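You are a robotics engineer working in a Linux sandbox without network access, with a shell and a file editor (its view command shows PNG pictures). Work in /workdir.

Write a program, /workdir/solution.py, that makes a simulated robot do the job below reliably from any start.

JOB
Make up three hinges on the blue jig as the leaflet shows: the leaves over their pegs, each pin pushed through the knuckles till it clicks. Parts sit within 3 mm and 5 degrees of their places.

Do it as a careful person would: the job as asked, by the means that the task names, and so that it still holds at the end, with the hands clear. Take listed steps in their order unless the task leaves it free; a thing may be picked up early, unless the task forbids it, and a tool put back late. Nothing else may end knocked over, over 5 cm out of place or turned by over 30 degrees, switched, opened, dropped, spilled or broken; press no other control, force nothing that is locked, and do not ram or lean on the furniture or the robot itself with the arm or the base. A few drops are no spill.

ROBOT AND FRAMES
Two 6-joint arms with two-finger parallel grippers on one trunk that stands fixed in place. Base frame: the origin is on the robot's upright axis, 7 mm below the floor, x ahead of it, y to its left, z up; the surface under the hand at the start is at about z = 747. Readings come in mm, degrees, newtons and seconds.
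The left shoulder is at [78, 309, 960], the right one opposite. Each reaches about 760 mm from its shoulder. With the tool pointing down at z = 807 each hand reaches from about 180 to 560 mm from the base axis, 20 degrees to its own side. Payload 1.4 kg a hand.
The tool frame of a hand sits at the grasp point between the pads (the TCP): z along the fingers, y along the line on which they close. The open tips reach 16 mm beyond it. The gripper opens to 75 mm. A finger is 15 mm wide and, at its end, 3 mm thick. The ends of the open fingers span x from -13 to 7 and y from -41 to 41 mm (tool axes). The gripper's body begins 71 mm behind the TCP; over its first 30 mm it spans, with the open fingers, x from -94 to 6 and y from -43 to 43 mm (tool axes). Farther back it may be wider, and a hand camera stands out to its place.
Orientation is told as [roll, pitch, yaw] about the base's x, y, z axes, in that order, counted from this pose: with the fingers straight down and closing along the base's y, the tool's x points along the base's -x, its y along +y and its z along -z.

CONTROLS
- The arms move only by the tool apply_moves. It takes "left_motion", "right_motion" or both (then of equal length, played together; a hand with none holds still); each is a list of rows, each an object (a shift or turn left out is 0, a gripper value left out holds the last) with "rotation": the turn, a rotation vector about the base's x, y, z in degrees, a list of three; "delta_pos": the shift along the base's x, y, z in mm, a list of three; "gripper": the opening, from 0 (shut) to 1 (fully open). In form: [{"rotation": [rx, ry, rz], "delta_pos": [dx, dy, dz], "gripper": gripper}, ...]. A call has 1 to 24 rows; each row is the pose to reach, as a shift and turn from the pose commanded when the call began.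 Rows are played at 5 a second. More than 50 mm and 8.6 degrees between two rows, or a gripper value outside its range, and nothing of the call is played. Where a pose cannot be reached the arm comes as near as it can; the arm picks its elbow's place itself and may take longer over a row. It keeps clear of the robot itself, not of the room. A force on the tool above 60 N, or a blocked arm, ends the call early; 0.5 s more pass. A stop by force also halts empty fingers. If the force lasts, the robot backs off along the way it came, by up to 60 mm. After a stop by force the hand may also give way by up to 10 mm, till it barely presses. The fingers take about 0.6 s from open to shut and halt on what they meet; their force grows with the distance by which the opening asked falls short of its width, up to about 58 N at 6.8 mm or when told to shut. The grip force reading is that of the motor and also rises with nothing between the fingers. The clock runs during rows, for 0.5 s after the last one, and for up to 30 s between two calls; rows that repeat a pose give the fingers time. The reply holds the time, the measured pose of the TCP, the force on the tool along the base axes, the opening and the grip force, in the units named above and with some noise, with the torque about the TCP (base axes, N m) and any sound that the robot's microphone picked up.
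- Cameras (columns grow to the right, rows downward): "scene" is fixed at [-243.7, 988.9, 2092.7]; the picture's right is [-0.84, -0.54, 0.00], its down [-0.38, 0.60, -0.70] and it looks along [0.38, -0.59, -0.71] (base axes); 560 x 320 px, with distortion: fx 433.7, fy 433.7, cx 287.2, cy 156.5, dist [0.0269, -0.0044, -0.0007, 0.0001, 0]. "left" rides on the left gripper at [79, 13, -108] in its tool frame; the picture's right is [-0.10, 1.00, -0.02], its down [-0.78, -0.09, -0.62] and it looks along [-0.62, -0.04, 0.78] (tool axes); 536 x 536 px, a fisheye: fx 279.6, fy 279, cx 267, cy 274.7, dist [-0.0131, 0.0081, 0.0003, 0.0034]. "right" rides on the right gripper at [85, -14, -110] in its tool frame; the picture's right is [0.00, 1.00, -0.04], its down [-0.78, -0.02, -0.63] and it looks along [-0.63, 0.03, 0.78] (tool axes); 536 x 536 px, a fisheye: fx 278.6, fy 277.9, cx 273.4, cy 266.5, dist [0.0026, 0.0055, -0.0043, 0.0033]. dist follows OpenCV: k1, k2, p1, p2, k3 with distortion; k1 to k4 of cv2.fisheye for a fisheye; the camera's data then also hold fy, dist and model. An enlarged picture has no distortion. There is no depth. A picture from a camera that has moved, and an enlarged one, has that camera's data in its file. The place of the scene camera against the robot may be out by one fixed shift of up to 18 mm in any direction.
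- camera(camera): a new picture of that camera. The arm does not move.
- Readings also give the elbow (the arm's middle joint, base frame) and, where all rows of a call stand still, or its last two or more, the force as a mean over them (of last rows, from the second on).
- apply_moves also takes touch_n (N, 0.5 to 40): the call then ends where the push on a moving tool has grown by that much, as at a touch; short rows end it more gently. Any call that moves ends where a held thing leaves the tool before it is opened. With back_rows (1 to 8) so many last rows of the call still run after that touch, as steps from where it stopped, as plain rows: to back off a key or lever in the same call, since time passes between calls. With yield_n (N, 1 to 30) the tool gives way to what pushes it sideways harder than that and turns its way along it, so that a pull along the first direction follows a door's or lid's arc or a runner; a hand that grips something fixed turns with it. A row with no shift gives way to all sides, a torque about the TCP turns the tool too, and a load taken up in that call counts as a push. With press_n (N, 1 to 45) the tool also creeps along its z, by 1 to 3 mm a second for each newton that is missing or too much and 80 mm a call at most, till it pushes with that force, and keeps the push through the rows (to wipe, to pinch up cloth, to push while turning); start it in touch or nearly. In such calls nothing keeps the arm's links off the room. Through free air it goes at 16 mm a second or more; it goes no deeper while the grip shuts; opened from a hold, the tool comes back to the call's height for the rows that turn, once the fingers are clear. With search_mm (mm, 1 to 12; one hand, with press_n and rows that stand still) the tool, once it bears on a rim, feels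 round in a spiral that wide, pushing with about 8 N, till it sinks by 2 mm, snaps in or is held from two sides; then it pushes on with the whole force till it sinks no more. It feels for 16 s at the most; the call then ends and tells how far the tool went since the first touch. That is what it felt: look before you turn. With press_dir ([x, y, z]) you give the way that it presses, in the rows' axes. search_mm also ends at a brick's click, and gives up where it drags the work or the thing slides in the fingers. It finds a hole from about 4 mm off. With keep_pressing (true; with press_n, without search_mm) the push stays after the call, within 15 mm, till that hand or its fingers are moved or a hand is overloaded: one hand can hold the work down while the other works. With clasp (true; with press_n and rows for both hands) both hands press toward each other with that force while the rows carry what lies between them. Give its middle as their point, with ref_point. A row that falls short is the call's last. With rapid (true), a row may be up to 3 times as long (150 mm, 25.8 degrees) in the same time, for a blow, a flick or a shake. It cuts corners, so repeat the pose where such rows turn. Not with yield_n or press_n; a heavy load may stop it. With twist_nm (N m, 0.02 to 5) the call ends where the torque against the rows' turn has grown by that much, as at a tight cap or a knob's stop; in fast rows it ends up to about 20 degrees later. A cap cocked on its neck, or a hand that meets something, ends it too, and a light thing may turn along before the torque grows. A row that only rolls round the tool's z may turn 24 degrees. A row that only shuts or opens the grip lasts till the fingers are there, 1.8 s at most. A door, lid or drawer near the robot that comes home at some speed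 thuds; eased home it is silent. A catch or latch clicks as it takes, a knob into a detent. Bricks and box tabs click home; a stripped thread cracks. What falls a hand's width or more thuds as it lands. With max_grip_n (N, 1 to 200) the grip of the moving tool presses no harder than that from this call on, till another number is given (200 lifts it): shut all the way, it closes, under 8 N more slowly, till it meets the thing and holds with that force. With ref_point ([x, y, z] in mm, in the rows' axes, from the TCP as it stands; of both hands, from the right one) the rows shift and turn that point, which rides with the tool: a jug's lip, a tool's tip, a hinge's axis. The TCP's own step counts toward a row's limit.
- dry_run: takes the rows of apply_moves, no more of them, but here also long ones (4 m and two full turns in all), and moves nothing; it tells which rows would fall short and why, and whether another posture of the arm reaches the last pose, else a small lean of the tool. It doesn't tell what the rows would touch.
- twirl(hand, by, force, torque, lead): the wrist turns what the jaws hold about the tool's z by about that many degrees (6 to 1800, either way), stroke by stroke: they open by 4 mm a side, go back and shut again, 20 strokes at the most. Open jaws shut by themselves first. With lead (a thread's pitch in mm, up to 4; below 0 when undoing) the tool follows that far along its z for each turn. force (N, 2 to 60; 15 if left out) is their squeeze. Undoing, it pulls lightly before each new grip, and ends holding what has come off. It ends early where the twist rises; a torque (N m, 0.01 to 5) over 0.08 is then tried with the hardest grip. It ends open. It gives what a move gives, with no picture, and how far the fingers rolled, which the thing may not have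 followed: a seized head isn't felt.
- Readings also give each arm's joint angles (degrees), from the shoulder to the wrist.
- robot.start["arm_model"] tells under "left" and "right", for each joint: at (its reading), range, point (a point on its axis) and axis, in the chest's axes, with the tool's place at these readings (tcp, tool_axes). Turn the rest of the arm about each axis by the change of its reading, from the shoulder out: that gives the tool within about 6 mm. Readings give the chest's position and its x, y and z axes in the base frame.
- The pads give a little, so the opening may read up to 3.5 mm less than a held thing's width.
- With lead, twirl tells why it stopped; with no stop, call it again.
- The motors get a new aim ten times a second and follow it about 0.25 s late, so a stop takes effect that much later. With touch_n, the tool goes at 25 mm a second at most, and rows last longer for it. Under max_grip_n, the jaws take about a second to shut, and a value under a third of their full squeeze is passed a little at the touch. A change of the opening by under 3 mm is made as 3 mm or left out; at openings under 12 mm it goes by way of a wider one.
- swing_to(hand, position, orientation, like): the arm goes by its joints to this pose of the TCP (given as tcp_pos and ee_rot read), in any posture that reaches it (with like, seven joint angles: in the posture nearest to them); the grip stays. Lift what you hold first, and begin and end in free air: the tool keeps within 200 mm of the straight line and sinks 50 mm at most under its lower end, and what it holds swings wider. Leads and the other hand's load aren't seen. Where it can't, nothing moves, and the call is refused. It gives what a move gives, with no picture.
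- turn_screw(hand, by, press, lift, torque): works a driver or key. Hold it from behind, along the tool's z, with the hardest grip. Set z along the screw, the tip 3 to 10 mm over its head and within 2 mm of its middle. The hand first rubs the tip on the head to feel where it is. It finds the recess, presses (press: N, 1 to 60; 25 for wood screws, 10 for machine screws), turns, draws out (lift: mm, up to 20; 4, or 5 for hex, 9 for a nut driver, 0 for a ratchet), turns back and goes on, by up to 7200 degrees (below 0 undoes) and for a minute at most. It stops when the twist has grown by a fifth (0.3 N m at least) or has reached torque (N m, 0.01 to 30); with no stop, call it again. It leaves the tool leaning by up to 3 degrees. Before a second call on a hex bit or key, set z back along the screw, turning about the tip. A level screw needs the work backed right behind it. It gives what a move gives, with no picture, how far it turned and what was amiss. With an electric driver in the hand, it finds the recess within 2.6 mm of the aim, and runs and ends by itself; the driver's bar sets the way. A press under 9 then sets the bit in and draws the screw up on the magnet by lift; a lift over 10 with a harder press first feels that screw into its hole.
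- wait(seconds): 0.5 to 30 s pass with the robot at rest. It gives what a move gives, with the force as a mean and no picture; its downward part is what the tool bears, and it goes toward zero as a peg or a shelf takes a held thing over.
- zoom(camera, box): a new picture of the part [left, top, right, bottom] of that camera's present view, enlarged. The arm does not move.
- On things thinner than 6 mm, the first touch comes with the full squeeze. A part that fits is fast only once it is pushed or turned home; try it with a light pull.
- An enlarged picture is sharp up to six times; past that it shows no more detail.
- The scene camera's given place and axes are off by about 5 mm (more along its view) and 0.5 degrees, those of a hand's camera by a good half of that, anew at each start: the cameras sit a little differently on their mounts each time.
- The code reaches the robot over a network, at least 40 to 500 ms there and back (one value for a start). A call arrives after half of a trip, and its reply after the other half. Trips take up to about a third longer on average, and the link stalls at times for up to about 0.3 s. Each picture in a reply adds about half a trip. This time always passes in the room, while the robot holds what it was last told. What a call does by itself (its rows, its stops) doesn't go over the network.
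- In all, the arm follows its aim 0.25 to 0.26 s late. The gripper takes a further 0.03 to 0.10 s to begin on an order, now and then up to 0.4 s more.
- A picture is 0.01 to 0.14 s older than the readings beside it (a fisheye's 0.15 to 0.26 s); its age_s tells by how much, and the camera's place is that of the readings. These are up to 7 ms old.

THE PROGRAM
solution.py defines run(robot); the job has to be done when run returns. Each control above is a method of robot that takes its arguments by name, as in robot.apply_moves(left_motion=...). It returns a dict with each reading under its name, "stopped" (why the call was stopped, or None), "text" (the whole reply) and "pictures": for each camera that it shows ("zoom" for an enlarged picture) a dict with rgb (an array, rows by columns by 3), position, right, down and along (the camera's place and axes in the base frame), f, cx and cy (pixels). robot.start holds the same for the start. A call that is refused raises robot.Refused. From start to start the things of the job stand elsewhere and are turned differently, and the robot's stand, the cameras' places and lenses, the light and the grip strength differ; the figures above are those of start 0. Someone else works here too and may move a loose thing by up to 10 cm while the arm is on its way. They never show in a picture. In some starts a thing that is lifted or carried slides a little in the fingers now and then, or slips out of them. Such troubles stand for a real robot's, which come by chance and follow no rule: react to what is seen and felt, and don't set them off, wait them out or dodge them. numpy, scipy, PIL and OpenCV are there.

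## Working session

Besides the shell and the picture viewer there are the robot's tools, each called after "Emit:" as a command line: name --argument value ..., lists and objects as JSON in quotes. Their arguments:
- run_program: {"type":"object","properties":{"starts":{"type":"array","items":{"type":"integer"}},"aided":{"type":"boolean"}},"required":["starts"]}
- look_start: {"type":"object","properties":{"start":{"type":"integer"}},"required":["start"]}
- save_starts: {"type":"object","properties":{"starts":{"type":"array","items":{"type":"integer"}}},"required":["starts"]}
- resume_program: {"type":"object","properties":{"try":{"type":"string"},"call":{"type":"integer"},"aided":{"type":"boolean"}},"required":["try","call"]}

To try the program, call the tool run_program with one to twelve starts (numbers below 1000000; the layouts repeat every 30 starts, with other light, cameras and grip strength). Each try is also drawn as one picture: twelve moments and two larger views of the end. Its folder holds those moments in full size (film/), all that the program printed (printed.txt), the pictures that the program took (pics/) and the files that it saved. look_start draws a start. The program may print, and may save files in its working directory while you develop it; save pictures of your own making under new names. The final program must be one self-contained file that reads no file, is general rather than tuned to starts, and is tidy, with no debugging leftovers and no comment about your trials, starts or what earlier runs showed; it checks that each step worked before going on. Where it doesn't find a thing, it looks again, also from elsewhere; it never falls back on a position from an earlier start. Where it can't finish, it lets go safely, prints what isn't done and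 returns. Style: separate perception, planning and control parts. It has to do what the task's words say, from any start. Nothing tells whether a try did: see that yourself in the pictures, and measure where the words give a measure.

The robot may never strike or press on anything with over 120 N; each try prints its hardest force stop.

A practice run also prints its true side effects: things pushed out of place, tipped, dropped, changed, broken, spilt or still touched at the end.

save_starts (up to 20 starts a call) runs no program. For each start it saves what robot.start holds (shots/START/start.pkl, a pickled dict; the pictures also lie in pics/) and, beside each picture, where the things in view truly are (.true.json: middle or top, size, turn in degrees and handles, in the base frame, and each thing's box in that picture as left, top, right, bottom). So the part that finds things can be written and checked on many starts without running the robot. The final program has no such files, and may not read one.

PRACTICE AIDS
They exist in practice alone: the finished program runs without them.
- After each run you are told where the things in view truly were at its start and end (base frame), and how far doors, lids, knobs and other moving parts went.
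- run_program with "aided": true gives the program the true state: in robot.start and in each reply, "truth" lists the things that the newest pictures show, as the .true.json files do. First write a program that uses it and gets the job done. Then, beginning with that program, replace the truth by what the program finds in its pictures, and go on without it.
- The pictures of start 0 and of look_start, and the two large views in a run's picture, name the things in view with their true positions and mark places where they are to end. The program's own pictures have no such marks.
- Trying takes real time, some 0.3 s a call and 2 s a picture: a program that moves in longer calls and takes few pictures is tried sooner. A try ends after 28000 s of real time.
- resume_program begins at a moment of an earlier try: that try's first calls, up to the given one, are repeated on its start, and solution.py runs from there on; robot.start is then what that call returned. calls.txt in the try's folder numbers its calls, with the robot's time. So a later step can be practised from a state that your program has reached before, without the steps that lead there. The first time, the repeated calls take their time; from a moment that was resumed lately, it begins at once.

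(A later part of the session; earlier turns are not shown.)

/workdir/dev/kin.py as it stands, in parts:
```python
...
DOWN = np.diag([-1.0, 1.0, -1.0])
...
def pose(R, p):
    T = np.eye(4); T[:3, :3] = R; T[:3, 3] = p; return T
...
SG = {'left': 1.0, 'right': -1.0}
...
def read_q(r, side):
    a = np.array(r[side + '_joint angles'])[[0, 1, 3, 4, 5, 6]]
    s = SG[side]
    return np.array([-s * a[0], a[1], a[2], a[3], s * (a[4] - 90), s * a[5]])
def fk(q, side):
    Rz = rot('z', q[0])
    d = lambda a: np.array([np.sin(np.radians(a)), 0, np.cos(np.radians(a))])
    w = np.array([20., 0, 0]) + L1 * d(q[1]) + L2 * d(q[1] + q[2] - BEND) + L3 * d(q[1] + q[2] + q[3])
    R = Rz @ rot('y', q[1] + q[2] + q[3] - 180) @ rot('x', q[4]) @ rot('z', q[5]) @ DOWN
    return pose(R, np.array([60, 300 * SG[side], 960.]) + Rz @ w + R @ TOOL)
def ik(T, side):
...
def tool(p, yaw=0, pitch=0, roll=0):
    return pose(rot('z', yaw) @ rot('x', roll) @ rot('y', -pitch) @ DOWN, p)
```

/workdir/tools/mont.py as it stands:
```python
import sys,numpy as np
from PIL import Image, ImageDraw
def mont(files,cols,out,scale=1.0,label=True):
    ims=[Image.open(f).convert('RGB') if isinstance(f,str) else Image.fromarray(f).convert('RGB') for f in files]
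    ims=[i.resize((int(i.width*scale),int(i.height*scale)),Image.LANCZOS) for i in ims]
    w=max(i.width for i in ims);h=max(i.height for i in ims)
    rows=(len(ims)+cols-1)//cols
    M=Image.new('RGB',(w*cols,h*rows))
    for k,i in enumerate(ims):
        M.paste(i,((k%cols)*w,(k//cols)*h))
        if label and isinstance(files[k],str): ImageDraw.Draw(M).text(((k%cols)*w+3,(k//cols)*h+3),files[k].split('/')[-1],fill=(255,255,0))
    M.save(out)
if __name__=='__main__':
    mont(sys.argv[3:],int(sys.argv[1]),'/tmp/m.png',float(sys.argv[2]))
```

View /tmp/m.png

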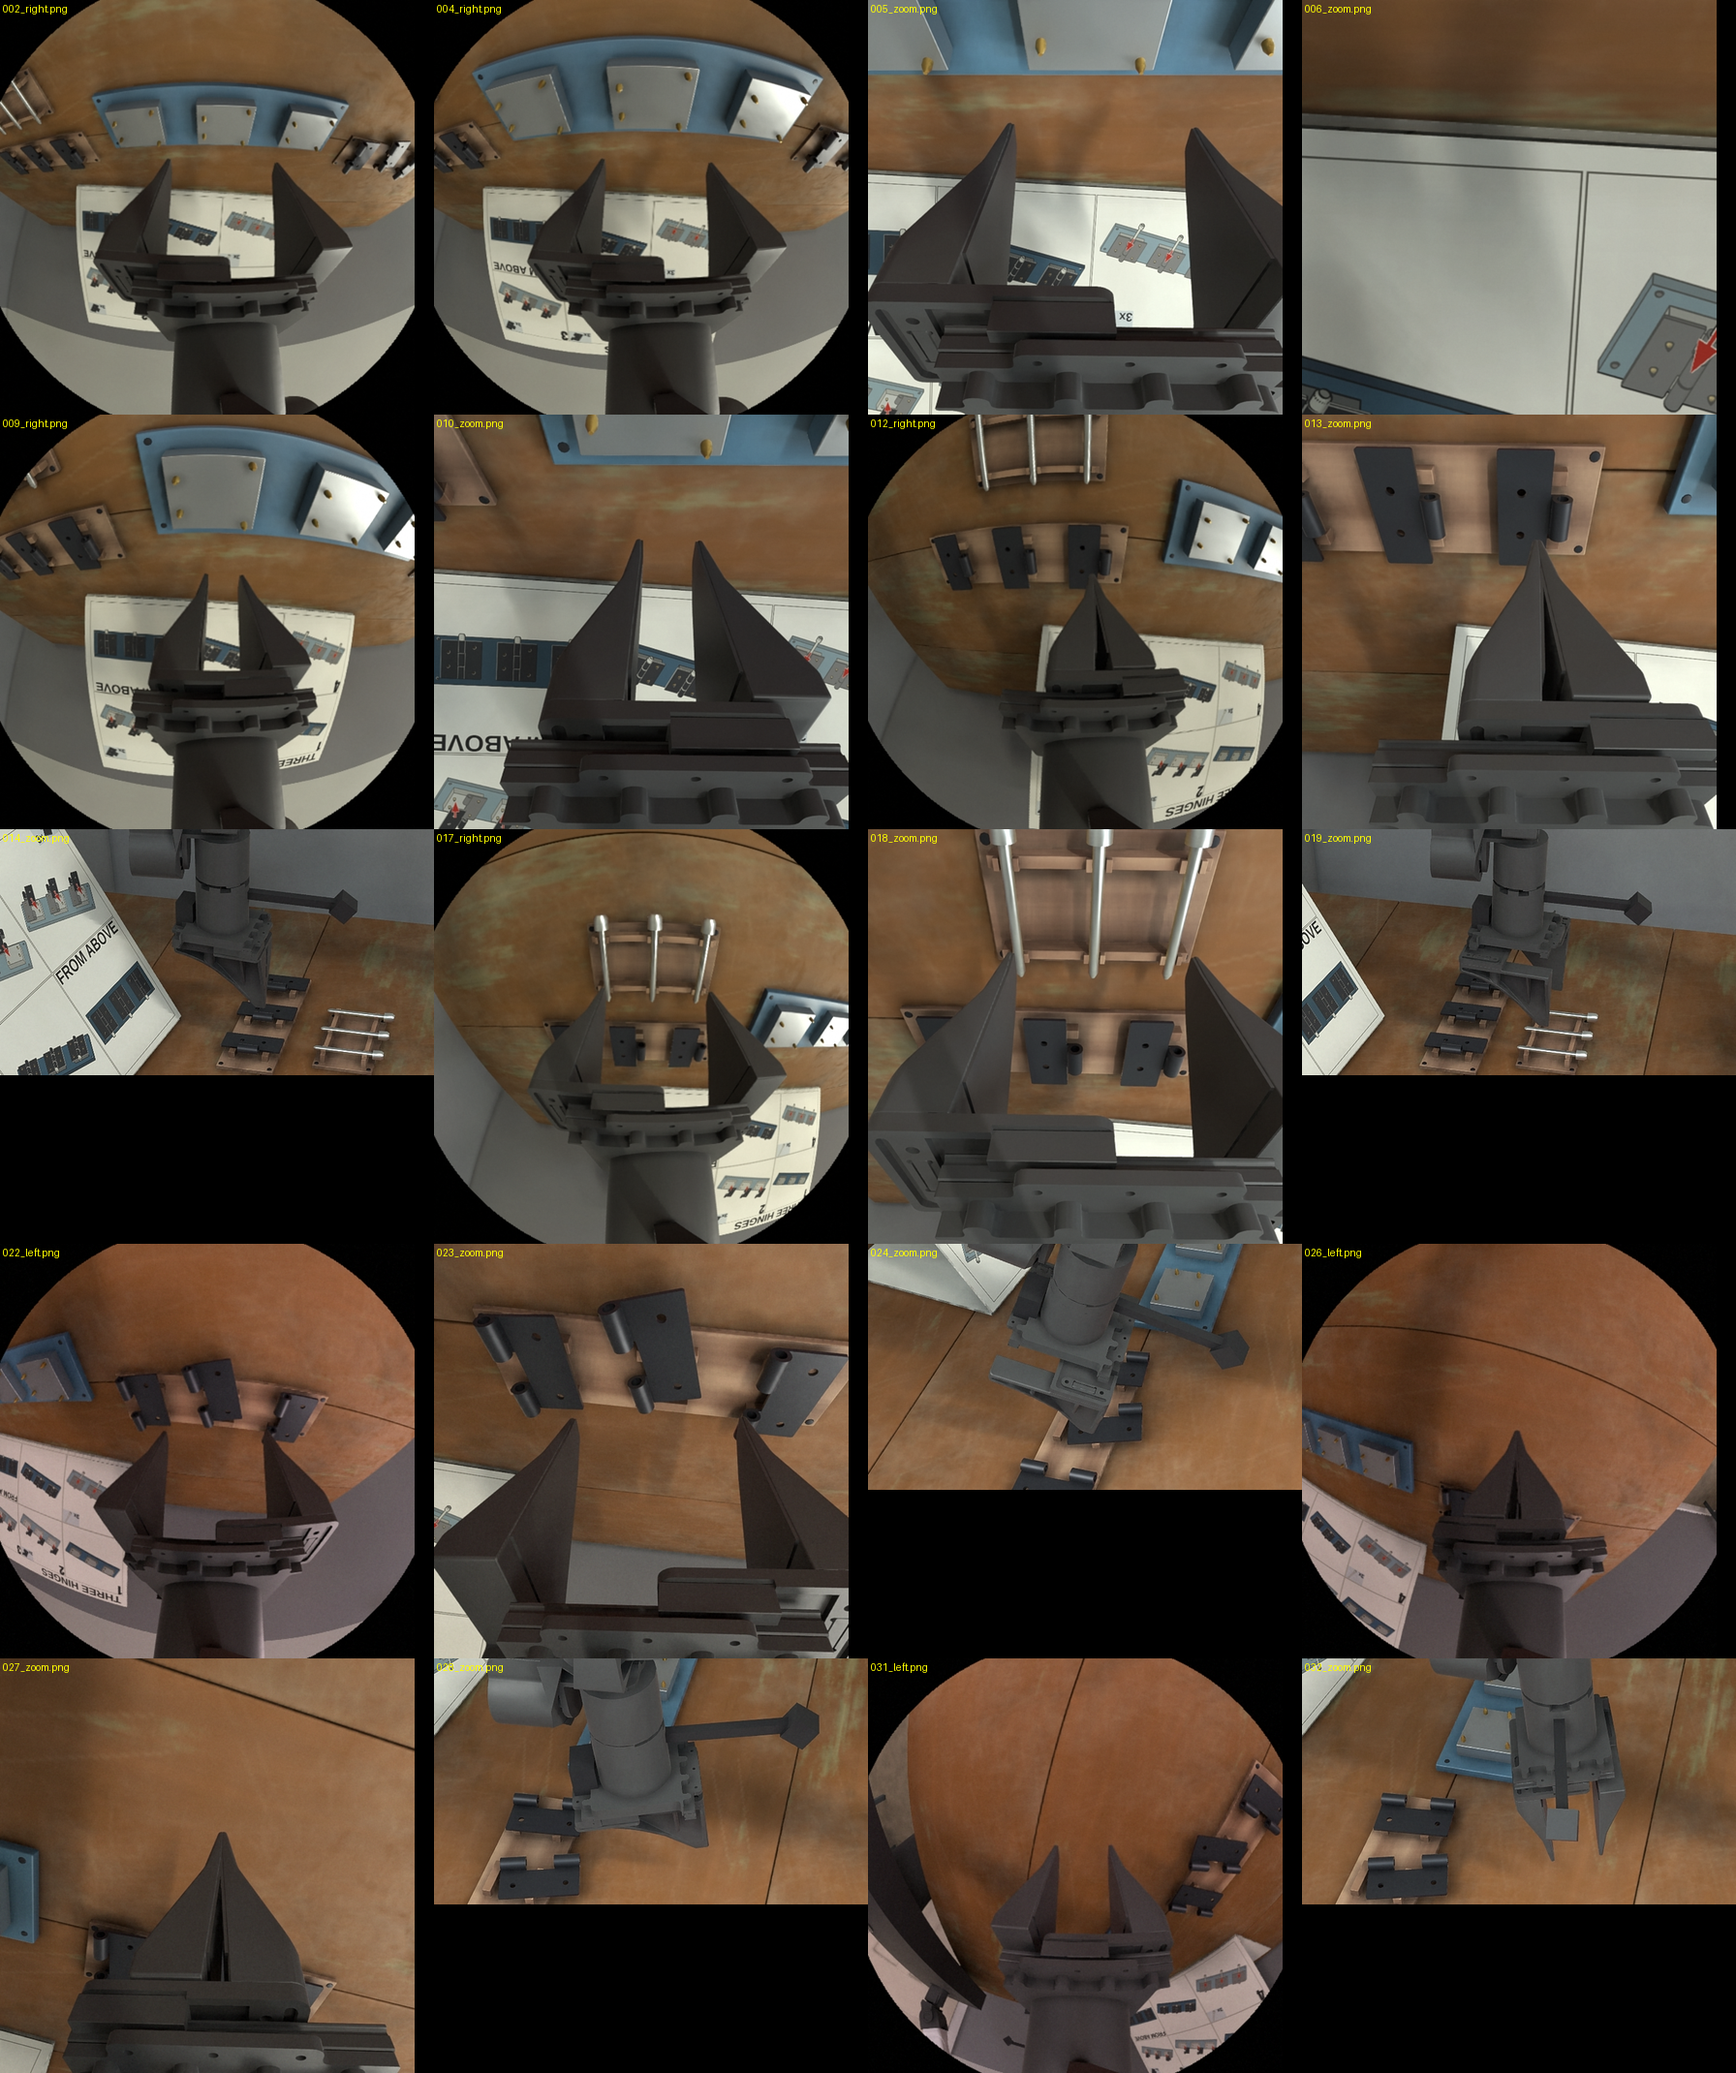

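```bash
cd /workdir; cat > dev/expl.py <<'E'
import pickle, time, os
np.set_printoptions(precision=2,suppress=True,linewidth=170)
LOG=[]
class X:
    def __init__(s,robot):
        s.robot=robot; s.cmd={k:pose(DOWN,robot.start[k+'_tcp_pos']) for k in SG}; s.log('start',robot.start)
    def log(s,tag,r): LOG.append((tag,{k:s.cmd[k].copy() for k in SG},r))
    def play(s,side,Ts,g=None,tag='',**kw):
        A=s.cmd[side]; out=[]
        for T in Ts:
            row={'delta_pos':list(map(float,T[:3,3]-A[:3,3])),'rotation':list(map(float,Rot.from_matrix(T[:3,:3]@A[:3,:3].T).as_rotvec(degrees=True)))}
            if g is not None: row['gripper']=g
            out.append(row)
        r=s.robot.apply_moves(**{side+'_motion':out},**kw); s.cmd[side]=T; s.log('go '+side,r)
        print(tag,r['time'],np.array(r[side+'_tcp_pos']),np.round(np.array(r[side+'_tcp_pos'])-T[:3,3],1),np.round(read_q(r,side)-ik(T,side),2),r[side+'_ft_force'],r['stopped'] or '')
        return r
    def go(s,side,T,g=None,n=None,**kw):
        A=s.cmd[side]; rv=Rot.from_matrix(T[:3,:3]@A[:3,:3].T).as_rotvec(); dp=T[:3,3]-A[:3,3]
        n=n or int(min(24,max(1,np.ceil(np.linalg.norm(dp)/25),np.ceil(np.degrees(np.linalg.norm(rv))/5))))
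        return s.play(side,[pose(Rot.from_rotvec(rv*k/n).as_matrix()@A[:3,:3],A[:3,3]+dp*k/n) for k in range(1,n+1)],g,**kw)
    def pic(s,side,box=None):
        r=s.robot.camera(camera=side) if box is None else s.robot.zoom(camera=side,box=box)
        s.log('pic '+side,r); return r
    def save(s): pickle.dump(LOG,open('log.pkl','wb'))
E
cat dev/kin.py dev/expl.py > solution.py; cat >> solution.py <<'E'
def run(robot):
    x=X(robot); P=np.array([470,-120,810.]); t=lambda d=(0,0,0):tool(P+d,-11,20)
    x.go('right',t())
    for i in range(5): x.go('right',t(),tag='same')
    for i in range(5): x.go('right',t((0,0.01*(i+1),0)),tag='eps')
    for i in range(16): x.go('right',t((0,0.3*(i+1),0)),tag='y')
    for i in range(16): x.go('right',t((0,4.8,0.4*(i+1))),tag='z')
    for i in range(6): x.play('right',[t((0,0,z)) for z in (10,20,15,10,6,3,1.5,0)],tag='fromtop')
    for i in range(6): x.play('right',[t((-z,-z,z)) for z in (8,15,12,9,7,5,4,3,2,1,0)],tag='diag')
    q0=ik(t(),'right')
    for i in range(6): x.play('right',[fk(q0+(-1)**(k//2)*(1-k//2/8)*np.array([.6,.8,-.8,1,1,1]),'right') for k in range(18)],tag='dither')
    for i in range(6): x.play('right',[t()]*8,tag='hold')
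    x.save()
E
```

```text
(no output)
```

Emit:
run_program --starts '[4]' --aided true

```text
start 4: the program ran to its end; ended at 113 s after 67 calls; force stops 0; side effects: none; picture: runs/005_start4/film.png
truly, at the start (base frame, mm): two-knuckle leaf middle [628.0, 279.0, 766.0], turned -101.0 degrees; one-knuckle leaf middle [512.0, -300.0, 766.0], turned -101.0 degrees; two-knuckle leaf middle [591.0, 207.0, 766.0], turned -85.0 degrees; one-knuckle leaf middle [498.0, -371.0, 766.0], turned -101.0 degrees; two-knuckle leaf middle [595.0, 134.0, 766.0], turned -96.0 degrees; one-knuckle leaf middle [484.0, -441.0, 766.0], turned -101.0 degrees; hinge pin middle [399.0, -283.0, 766.0], turned -101.0 degrees; hinge pin middle [391.0, -324.0, 766.0], turned -101.0 degrees; hinge pin middle [383.0, -364.0, 766.0], turned -101.0 degrees
truly, at the end (base frame, mm): two-knuckle leaf middle [628.0, 279.0, 766.0], turned -101.0 degrees; one-knuckle leaf middle [512.0, -300.0, 766.0], turned -101.0 degrees; two-knuckle leaf middle [591.0, 207.0, 766.0], turned -85.0 degrees; one-knuckle leaf middle [498.0, -371.0, 766.0], turned -101.0 degrees; two-knuckle leaf middle [595.0, 134.0, 766.0], turned -96.0 degrees; one-knuckle leaf middle [484.0, -441.0, 766.0], turned -101.0 degrees; hinge pin middle [399.0, -283.0, 766.0], turned -101.0 degrees; hinge pin middle [391.0, -324.0, 766.0], turned -101.0 degrees; hinge pin middle [383.0, -364.0, 766.0], turned -101.0 degrees; hinge leaflet middle [771.0, -196.0, 888.0], turned -108.0 degrees
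 [-1.5, -0.8, -0.2] 
fromtop 46.3 [ 471.2 -119.1  812. ] [1.2 0.9 2. ] [-0.07  0.31 -1.2   1.12  0.26  0.19] [-0.3, 0.8, 0.5] 
fromtop 48.6 [ 470.8 -120.1  812.3] [ 0.8 -0.1  2.3] [-0.17  0.01 -0.7   0.82  0.26  0.19] [-1.1, 0.2, 0.5] 
fromtop 51.0 [ 470.3 -119.1  812.1] [0.3 0.9 2.1] [ 0.03  0.11 -0.8   1.02  0.26  0.19] [-0.3, -0.2, 0.7] 
fromtop 53.3 [ 470.  -120.3  812.5] [ 0.  -0.3  2.5] [-0.07  0.11 -0.7   1.02  0.26  0.19] [0.4, -0.5, -0.3] 
fromtop 55.6 [ 471.2 -120.4  813.9] [ 1.2 -0.4  3.9] [-0.17 -0.09 -0.8   1.02  0.26  0.19] [0.6, 0.4, 1.3] 
diag 58.5 [ 470.3 -120.7  811.3] [ 0.3 -0.7  1.3] [-0.17  0.11 -0.6   0.82  0.26  0.29] [-2.5, -0.8, -0.7] 
diag 61.5 [ 470.8 -121.1  811.7] [ 0.8 -1.1  1.7] [-0.27  0.11 -0.6   0.72  0.26  0.29] [-3.4, -1.2, -0.4] 
diag 64.4 [ 469.6 -120.9  811.1] [-0.4 -0.9  1.1] [-0.17  0.11 -0.6   0.92  0.26  0.29] [-4.7, -2.3, 0.3] 
diag 67.3 [ 469.1 -120.8  811.1] [-0.9 -0.8  1.1] [-0.17 -0.09 -0.2   0.62  0.26  0.29] [-0.9, -0.9, 0.0] 
diag 70.3 [ 470.4 -120.8  811.1] [ 0.4 -0.8  1.1] [-0.17  0.11 -0.6   0.72  0.26  0.29] [1.4, 0.8, -0.2] 
diag 73.2 [ 470.3 -120.3  811.9] [ 0.3 -0.3  1.9] [-0.17  0.01 -0.6   0.82  0.36  0.19] [-0.8, -0.7, -0.1] 
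dither 77.5 [ 468.5 -120.1  809.1] [-1.5 -0.1 -0.9] [ 0.03  0.41 -0.5   0.82  0.06 -0.01] [0.6, -0.5, -0.4] 
dither 81.8 [ 468.3 -120.6  808.6] [-1.7 -0.6 -1.4] [-0.07  0.31 -0.2   0.62  0.06 -0.01] [-1.3, -0.4, -0.3] 
dither 86.2 [ 468.6 -120.6  809. ] [-1.4 -0.6 -1. ] [ 0.03  0.21 -0.3   0.62 -0.04 -0.11] [-0.7, -0.3, -0.6] 
dither 90.5 [ 469.5 -119.5  810.8] [-0.5  0.5  0.8] [ 0.13  0.21 -0.7   0.92 -0.04 -0.21] [-1.5, -0.4, -0.1] 
dither 94.8 [ 470.4 -120.3  809.6] [ 0.4 -0.3 -0.4] [-0.07  0.31 -0.5   0.52  0.16 -0.11] [1.2, -0.2, -0.3] 
dither 99.2 [ 469.7 -120.2  809.2] [-0.3 -0.2 -0.8] [-0.07  0.31 -0.4   0.52  0.26 -0.11] [1.4, 1.0, 0.3] 
hold 101.6 [ 469.7 -120.2  809.2] [-0.3 -0.2 -0.8] [-0.07  0.31 -0.4   0.52  0.26 -0.11] [0.8, 0.1, -0.8] 
hold 104.0 [ 469.7 -120.2  809.2] [-0.3 -0.2 -0.8] [-0.07  0.31 -0.4   0.52  0.26 -0.11] [0.4, 0.1, -0.8] 
hold 106.3 [ 469.7 -120.2  809.2] [-0.3 -0.2 -0.8] [-0.07  0.31 -0.4   0.52  0.26 -0.11] [0.1, 0.6, 0.2] 
hold 108.7 [ 469.7 -120.2  809.2] [-0.3 -0.2 -0.8] [-0.07  0.31 -0.4   0.52  0.26 -0.11] [0.2, -0.9, 0.4] 
hold 111.0 [ 469.7 -120.2  809.2] [-0.3 -0.2 -0.8] [-0.07  0.31 -0.4   0.52  0.26 -0.11] [1.0, 1.1, 0.3] 
hold 113.3 [ 469.7 -120.2  809.2] [-0.3 -0.2 -0.8] [-0.07  0.31 -0.4   0.52  0.26 -0.11] [0.3, -0.7, 0.4]
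```

```bash
cd /workdir; head -42 runs/005_start4/printed.txt
```

```text
 2.6 [ 463.9 -118.4  810.4] [-6.1  1.6  0.4] [ 0.43 -0.39  0.5   0.62  0.16 -0.11] [-3.3, -1.0, 0.0] 
same 3.6 [ 463.8 -118.3  810.5] [-6.2  1.7  0.5] [ 0.43 -0.49  0.6   0.62  0.26 -0.11] [-2.0, -0.4, -0.3] 
same 4.5 [ 463.8 -118.3  810.5] [-6.2  1.7  0.5] [ 0.43 -0.49  0.6   0.62  0.26 -0.11] [-1.3, -0.7, 0.7] 
same 5.4 [ 463.8 -118.3  810.5] [-6.2  1.7  0.5] [ 0.43 -0.49  0.6   0.62  0.26 -0.11] [-0.6, -1.3, -0.3] 
same 6.3 [ 463.8 -118.3  810.5] [-6.2  1.7  0.5] [ 0.43 -0.49  0.6   0.62  0.26 -0.11] [-1.4, -0.7, -0.2] 
same 7.3 [ 463.8 -118.3  810.5] [-6.2  1.7  0.5] [ 0.43 -0.49  0.6   0.62  0.26 -0.11] [-1.4, -1.3, 1.4] 
eps 8.2 [ 463.8 -118.3  810.5] [-6.2  1.7  0.5] [ 0.43 -0.49  0.61  0.61  0.26 -0.11] [-2.3, -0.5, 0.9] 
eps 9.1 [ 463.8 -118.3  810.5] [-6.2  1.7  0.5] [ 0.43 -0.49  0.61  0.61  0.26 -0.11] [-1.4, -0.6, 0.7] 
eps 10.1 [ 463.8 -118.3  810.5] [-6.2  1.7  0.5] [ 0.43 -0.49  0.61  0.61  0.26 -0.1 ] [-1.6, -0.8, -0.1] 
eps 11.0 [ 463.8 -118.3  810.5] [-6.2  1.7  0.5] [ 0.43 -0.49  0.61  0.61  0.26 -0.1 ] [-1.4, -0.1, 0.4] 
eps 11.9 [ 463.8 -118.3  810.5] [-6.2  1.7  0.5] [ 0.43 -0.49  0.61  0.61  0.26 -0.1 ] [-0.7, -0.7, -0.2] 
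y 12.8 [ 465.4 -116.8  810.7] [-4.6  2.9  0.7] [ 0.5  -0.21  0.15  0.59  0.17 -0.07] [-5.4, -2.8, 0.4] 
y 13.8 [ 466.1 -117.8  810.8] [-3.9  1.6  0.8] [ 0.26 -0.24  0.2   0.56  0.28 -0.04] [-2.0, -0.8, 0.3] 
y 14.7 [ 468.7 -117.3  811. ] [-1.3  1.8  1. ] [ 0.23  0.03 -0.35  0.63  0.29 -0.  ] [-1.7, -0.6, 0.4] 
y 15.6 [ 468.7 -117.2  811.1] [-1.3  1.6  1.1] [ 0.19  0.01 -0.31  0.61  0.3   0.03] [-1.0, -0.1, 0.7] 
y 16.5 [ 468.6 -117.   811. ] [-1.4  1.5  1. ] [ 0.15 -0.02 -0.26  0.48  0.31  0.07] [-0.3, -0.6, 0.4] 
y 17.5 [ 468.6 -117.1  811. ] [-1.4  1.1  1. ] [ 0.12 -0.05 -0.21  0.45  0.32  0.1 ] [-2.2, -0.3, 1.3] 
y 18.4 [ 468.6 -117.1  811. ] [-1.4  0.8  1. ] [ 0.08 -0.07 -0.16  0.42  0.33  0.14] [-0.9, -0.2, 0.6] 
y 19.3 [ 469.  -116.8  810.3] [-1.   0.8  0.3] [ 0.05  0.1  -0.22  0.49  0.34  0.17] [-2.0, 0.0, -0.2] 
y 20.2 [ 469.  -116.8  810.3] [-1.   0.5  0.3] [ 0.01  0.07 -0.17  0.47  0.35  0.21] [-1.5, -0.6, 0.1] 
y 21.1 [ 469.8 -116.4  810.4] [-0.2  0.6  0.4] [-0.02  0.14 -0.42  0.54  0.36  0.24] [-2.2, -0.1, 0.8] 
y 22.1 [ 469.8 -116.4  810.4] [-0.2  0.3  0.4] [-0.06  0.12 -0.37  0.51  0.37  0.28] [-1.2, -0.5, 0.4] 
y 23.0 [ 469.8 -116.4  810.4] [-0.2  0.   0.4] [-0.1   0.09 -0.32  0.48  0.38  0.31] [-1.5, -0.1, -0.8] 
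y 23.9 [ 469.6 -115.9  810.4] [-0.4  0.2  0.4] [-0.03  0.06 -0.27  0.45  0.29  0.25] [-2.7, -0.4, 0.8] 
y 24.8 [ 469.6 -115.9  810.4] [-0.4 -0.1  0.4] [-0.07  0.03 -0.23  0.43  0.4   0.28] [-1.5, -1.0, -0.1] 
y 25.8 [ 469.6 -115.9  810.4] [-0.4 -0.4  0.4] [-0.1   0.01 -0.18  0.4   0.41  0.32] [-2.6, 0.2, 0.3] 
y 26.7 [ 470.4 -115.   810.8] [0.4 0.2 0.8] [-0.14  0.18 -0.53  0.47  0.42  0.35] [-1.2, -0.2, -0.6] 
z 27.6 [ 470.4 -115.   810.8] [0.4 0.2 0.4] [-0.14  0.22 -0.5   0.4   0.42  0.35] [-2.2, 0.1, -0.1] 
z 28.5 [ 470.  -115.5  810.8] [ 0.  -0.3  0. ] [-0.14  0.26 -0.46  0.53  0.42  0.35] [-1.1, -0.7, 0.1] 
z 29.4 [ 469.2 -115.6  810.7] [-0.8 -0.4 -0.5] [-0.14  0.3  -0.43  0.65  0.42  0.35] [-1.0, -1.4, -0.7] 
z 30.4 [ 469.2 -115.6  810.6] [-0.8 -0.4 -1. ] [-0.14  0.34 -0.4   0.58  0.42  0.35] [-1.0, 0.0, 0.3] 
z 31.4 [ 469.2 -115.6  810.6] [-0.8 -0.4 -1.4] [-0.14  0.37 -0.36  0.51  0.42  0.35] [-1.2, -0.9, -0.6] 
z 32.4 [ 469.2 -115.6  810.6] [-0.8 -0.4 -1.8] [-0.14  0.41 -0.33  0.44  0.42  0.35] [-1.1, -0.4, -0.6] 
z 33.3 [ 469.2 -115.6  810.6] [-0.8 -0.4 -2.2] [-0.14  0.45 -0.3   0.37  0.42  0.35] [-1.3, -0.5, -0.2] 
z 34.2 [ 469.6 -115.7  811.2] [-0.4 -0.5 -2. ] [-0.14  0.49 -0.46  0.49  0.42  0.35] [0.2, -0.1, -0.7] 
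z 35.1 [ 469.4 -115.8  811.7] [-0.6 -0.6 -1.9] [-0.14  0.53 -0.53  0.62  0.42  0.35] [-1.2, -0.3, -0.4] 
z 36.1 [ 469.3 -115.8  811.5] [-0.7 -0.6 -2.5] [-0.14  0.57 -0.49  0.55  0.42  0.35] [-1.5, 0.0, -0.5] 
z 37.0 [ 469.3 -115.8  811.5] [-0.7 -0.6 -2.9] [-0.14  0.6  -0.46  0.48  0.42  0.35] [-0.5, -1.7, 0.0] 
z 37.9 [ 468.7 -115.9  811.3] [-1.3 -0.7 -3.5] [-0.14  0.64 -0.43  0.5   0.42  0.35] [-0.2, -0.6, -0.8] 
z 38.9 [ 468.7 -115.9  811.3] [-1.3 -0.7 -3.9] [-0.14  0.68 -0.39  0.43  0.42  0.35] [-0.4, -0.2, -1.1] 
z 39.8 [ 468.4 -116.   811.8] [-1.6 -0.8 -3.8] [-0.14  0.62 -0.36  0.46  0.42  0.35] [1.4, 0.9, -0.8] 
z 40.7 [ 469.2 -115.2  813.6] [-0.8  0.  -2.4] [-0.04  0.66 -0.62  0.69  0.42  0.35] [-0.6, -0.7, -1.0] 
```

```bash
cd /workdir; cat >> dev/expl.py <<'E'
def proj(p,P):
    import cv2
    v=(np.atleast_2d(P)-p['position'])@np.c_[p['right'],p['down'],p['along']]
    K=np.array([[p['f'],0,p['cx']],[0,p.get('fy',p['f']),p['cy']],[0,0,1.]])
    if p.get('model')=='fisheye': return cv2.fisheye.projectPoints(v[None],np.zeros(3),np.zeros(3),K,np.array(p['dist'],float))[0][0]
    return cv2.projectPoints(v,np.zeros(3),np.zeros(3),K,np.array(p.get('dist',[0,0,0,0]),float))[0][:,0]
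def zoomat(x,cam,P,h,p=None):
    p=p or x.pic(cam)['pictures'][cam]
    u=proj(p,np.array(P,float))[0]; H,W=p['rgb'].shape[:2]
    u=np.clip(u,h,[W-h,H-h])
    x.pic(cam,[int(u[0]-h),int(u[1]-h),int(u[0]+h),int(u[1]+h)]); return p
E
cat dev/kin.py dev/expl.py > solution.py; cat >> solution.py <<'E'
def run(robot):
    x=X(robot)
    x.go('left',tool([400,400,1100],0,0,45),g=0.0); zoomat(x,'scene',[400,400,1100],40)
    x.go('left',tool([400,400,1100],0,0,20),g=0.5); zoomat(x,'scene',[400,400,1100],40)
    x.go('left',tool([560,207,860],0,25),g=1)
    x.go('left',tool([580,207,805],0,28)); zoomat(x,'left',[591,207,766],85)
    x.go('left',tool([570,130,830],-30,15)); zoomat(x,'left',[595,134,766],75)
    x.go('left',tool([570,170,830],-80,0)); zoomat(x,'left',[595,134,766],75)
    x.go('left',tool([500,40,830],-80,20)); zoomat(x,'left',[525,10,766],100)
    x.go('left',tool([350,400,900],0,0))
    x.go('right',tool([500,-300,860],-11,30))
    x.go('right',tool([495,-300,800],-11,32)); zoomat(x,'right',[512,-300,766],85)
    x.go('right',tool([512,-310,815],70,0)); zoomat(x,'right',[512,-300,766],85)
    x.go('right',tool([391,-330,815],79,0)); zoomat(x,'right',[391,-324,766],90)
    x.go('right',tool([399,-283,795],79,30)); p=zoomat(x,'right',[399,-283,766],95);zoomat(x,'right',[364,-276,766],45,p);zoomat(x,'right',[434,-290,766],45,p)
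    x.go('right',tool([360,-324,800],-11,20)); zoomat(x,'right',[381,-324,766],90)
    x.go('right',tool([480,-170,830],-11,0)); zoomat(x,'right',[485,-170,766],100)
    x.go('right',tool([480,-170,810],-11,30)); zoomat(x,'right',[485,-170,766],110)
    x.save()
E
```

```text
(no output)
```

Emit:
run_program --starts '[4]' --aided true

```text
start 4: the program crashed; ended at 4 s after 4 calls; force stops 0; side effects: none; picture: runs/006_start4/film.png
truly, at the start (base frame, mm): two-knuckle leaf middle [628.0, 279.0, 766.0], turned -101.0 degrees; one-knuckle leaf middle [512.0, -300.0, 766.0], turned -101.0 degrees; two-knuckle leaf middle [591.0, 207.0, 766.0], turned -85.0 degrees; one-knuckle leaf middle [498.0, -371.0, 766.0], turned -101.0 degrees; two-knuckle leaf middle [595.0, 134.0, 766.0], turned -96.0 degrees; one-knuckle leaf middle [484.0, -441.0, 766.0], turned -101.0 degrees; hinge pin middle [399.0, -283.0, 766.0], turned -101.0 degrees; hinge pin middle [391.0, -324.0, 766.0], turned -101.0 degrees; hinge pin middle [383.0, -364.0, 766.0], turned -101.0 degrees
truly, at the end (base frame, mm): two-knuckle leaf middle [628.0, 279.0, 766.0], turned -101.0 degrees; one-knuckle leaf middle [512.0, -300.0, 766.0], turned -101.0 degrees; two-knuckle leaf middle [591.0, 207.0, 766.0], turned -85.0 degrees; one-knuckle leaf middle [498.0, -371.0, 766.0], turned -101.0 degrees; two-knuckle leaf middle [595.0, 134.0, 766.0], turned -96.0 degrees; one-knuckle leaf middle [484.0, -441.0, 766.0], turned -101.0 degrees; hinge pin middle [399.0, -283.0, 766.0], turned -101.0 degrees; hinge pin middle [391.0, -324.0, 766.0], turned -101.0 degrees; hinge pin middle [383.0, -364.0, 766.0], turned -101.0 degrees
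 2.2 [ 360.8  419.  1061.5] [-39.2  19.  -38.5] [  7.82 -15.51  25.96 -17.27 -13.34 -10.21] [-3.7, 0.5, -2.3] 
Traceback (most recent call last):
  File "solution.py", line 73, in run
    x.go('left',tool([400,400,1100],0,0,20),g=0.5); zoomat(x,'scene',[400,400,1100],40)
    ~~~~^^^^^^^^^^^^^^^^^^^^^^^^^^^^^^^^^^^^^^^^^^
  File "solution.py", line 54, in go
    return s.play(side,[pose(Rot.from_rotvec(rv*k/n).as_matrix()@A[:3,:3],A[:3,3]+dp*k/n) for k in range(1,n+1)],g,**kw)
           ~~~~~~^^^^^^^^^^^^^^^^^^^^^^^^^^^^^^^^^^^^^^^^^^^^^^^^^^^^^^^^^^^^^^^^^^^^^^^^^^^^^^^^^^^^^^^^^^^^^^^^^^^^^^^
  File "solution.py", line 49, in play
    print(tag,r['time'],np.array(r[side+'_tcp_pos']),np.round(np.array(r[side+'_tcp_pos'])-T[:3,3],1),np.round(read_q(r,side)-ik(T,side),2),r[side+'_ft_force'],r['stopped'] or '')
                                                                                                               ~~~~~~~~~~~~~~^~~~~~~~~~~
TypeError: unsupported operand type(s) for -: 'float' and 'NoneType'
```

```bash
cd /workdir; python3 tools/mont.py 4 0.8 runs/006_start4/pics/*zoom.png
```

```text
(no output)
```

View /tmp/m.png

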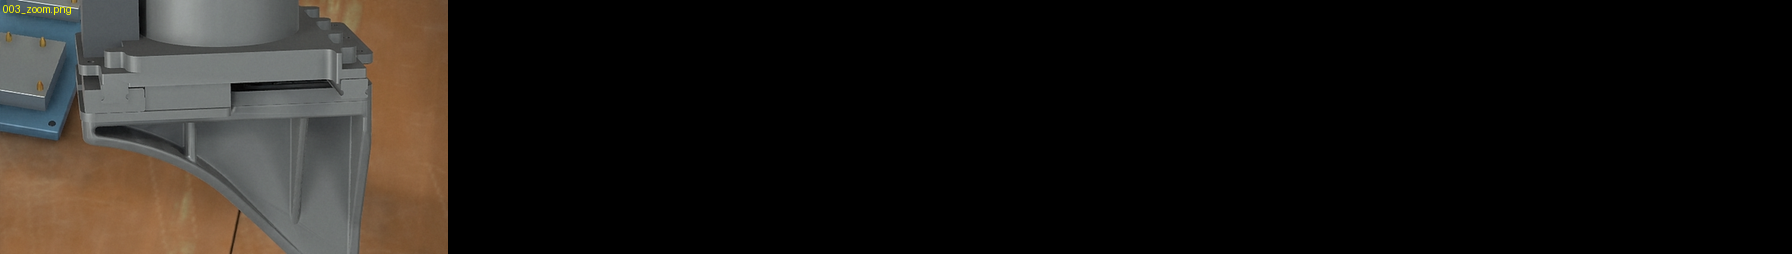

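```bash
cd /workdir; sed -i 's/\[400,400,1100\]/[380,420,1040]/g; s/read_q(r,side)-ik(T,side)/read_q(r,side)-(ik(T,side) if ik(T,side) is not None else np.nan)/' solution.py dev/expl.py
```

```text
(no output)
```

Emit:
run_program --starts '[4]' --aided true

```text
start 4: the program ran to its end; ended at 49 s after 44 calls; force stops 0; side effects: none; picture: runs/007_start4/film.png
truly, at the start (base frame, mm): two-knuckle leaf middle [628.0, 279.0, 766.0], turned -101.0 degrees; one-knuckle leaf middle [512.0, -300.0, 766.0], turned -101.0 degrees; two-knuckle leaf middle [591.0, 207.0, 766.0], turned -85.0 degrees; one-knuckle leaf middle [498.0, -371.0, 766.0], turned -101.0 degrees; two-knuckle leaf middle [595.0, 134.0, 766.0], turned -96.0 degrees; one-knuckle leaf middle [484.0, -441.0, 766.0], turned -101.0 degrees; hinge pin middle [399.0, -283.0, 766.0], turned -101.0 degrees; hinge pin middle [391.0, -324.0, 766.0], turned -101.0 degrees; hinge pin middle [383.0, -364.0, 766.0], turned -101.0 degrees
truly, at the end (base frame, mm): two-knuckle leaf middle [628.0, 279.0, 766.0], turned -101.0 degrees; one-knuckle leaf middle [512.0, -300.0, 766.0], turned -101.0 degrees; two-knuckle leaf middle [591.0, 207.0, 766.0], turned -85.0 degrees; one-knuckle leaf middle [498.0, -371.0, 766.0], turned -101.0 degrees; two-knuckle leaf middle [595.0, 134.0, 766.0], turned -96.0 degrees; one-knuckle leaf middle [484.0, -441.0, 766.0], turned -101.0 degrees; hinge pin middle [399.0, -283.0, 766.0], turned -101.0 degrees; hinge pin middle [391.0, -324.0, 766.0], turned -101.0 degrees; hinge pin middle [383.0, -364.0, 766.0], turned -101.0 degrees; hinge leaflet middle [771.0, -196.0, 888.0], turned -108.0 degrees
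 2.6 [ 376.4  420.8 1039.8] [-3.6  0.8 -0.2] [ 0.02 -0.6   1.07 -0.09  0.3   0.14] [-4.5, 0.9, -2.2] 
 5.2 [ 385.8  421.3 1038. ] [ 5.8  1.3 -2. ] [-0.14 -0.21  0.72 -2.05  0.51 -0.14] [-4.8, -0.4, -3.0] 
 9.5 [560.3 209.4 858.9] [ 0.3  2.4 -1.1] [ 0.    0.1  -0.02  0.01  0.79 -0.18] [-7.0, 1.7, -0.6] 
 10.8 [579.6 206.  807.6] [-0.4 -1.   2.6] [-0.25 -0.38  0.07  0.18  0.58  0.11] [-3.3, 0.7, 1.2] 
 13.6 [571.  131.2 830.8] [1.  1.2 0.8] [ 0.02 -1.11  2.08 -1.46  0.48 -0.21] [3.2, 0.1, 0.0] 
 15.6 [569.2 141.  830.2] [ -0.8 -29.    0.2] [nan nan nan nan nan nan] [-3.6, 1.3, 1.9] 
 18.2 [497.7  11.9 824.9] [ -2.3 -28.1  -5.1] [  0.23  -4.86  12.74 -19.92   0.26  43.91] [5.7, -3.6, -1.1] 
 22.9 [346.5 367.1 897.4] [ -3.5 -32.9  -2.6] [ -3.47 -12.04  14.64 -12.5    6.6   43.17] [-3.4, 0.0, -1.3] 
 26.1 [ 499.5 -300.   859.8] [-0.5  0.  -0.2] [ 0.06  0.23 -0.5   0.71 -0.21  0.14] [-0.5, 0.0, 0.7] 
 27.4 [ 494.  -300.4  801.5] [-1.  -0.4  1.5] [-0.04 -0.3  -0.08  0.58 -0.14 -0.  ] [-0.9, 0.0, 2.0] 
 32.4 [ 511.9 -310.4  816.6] [-0.1 -0.4  1.6] [ 0.06 -0.11 -0.07  0.19 -0.4  -0.16] [-4.9, -0.6, 0.2] 
 34.7 [ 389.7 -328.5  813. ] [-1.3  1.5 -2. ] [ 0.47  0.23  0.31 -0.33 -0.4  -0.37] [2.6, 0.1, -0.2] 
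 37.3 [ 399.  -282.6  797.3] [0.  0.4 2.3] [ 0.41 -0.68  0.35 -0.15 -0.6  -0.45] [2.4, 0.3, -0.1] 
 43.1 [ 361.1 -324.7  799. ] [ 1.1 -0.7 -1. ] [-0.07  0.59 -0.56  0.24  0.01  0.37] [0.7, -0.9, 0.0] 
 46.1 [ 480.5 -172.7  829.3] [ 0.5 -2.7 -0.7] [-0.31  0.45 -0.68  0.53 -0.1   0.41] [-8.2, -2.3, -1.1] 
 48.7 [ 480.5 -170.7  808.3] [ 0.5 -0.7 -1.7] [-0.34  0.57 -0.67  0.57  0.63  0.32] [2.5, 1.5, -0.5]
```

```bash
cd /workdir; python3 tools/mont.py 4 0.85 runs/007_start4/pics/*zoom.png
```

```text
(no output)
```

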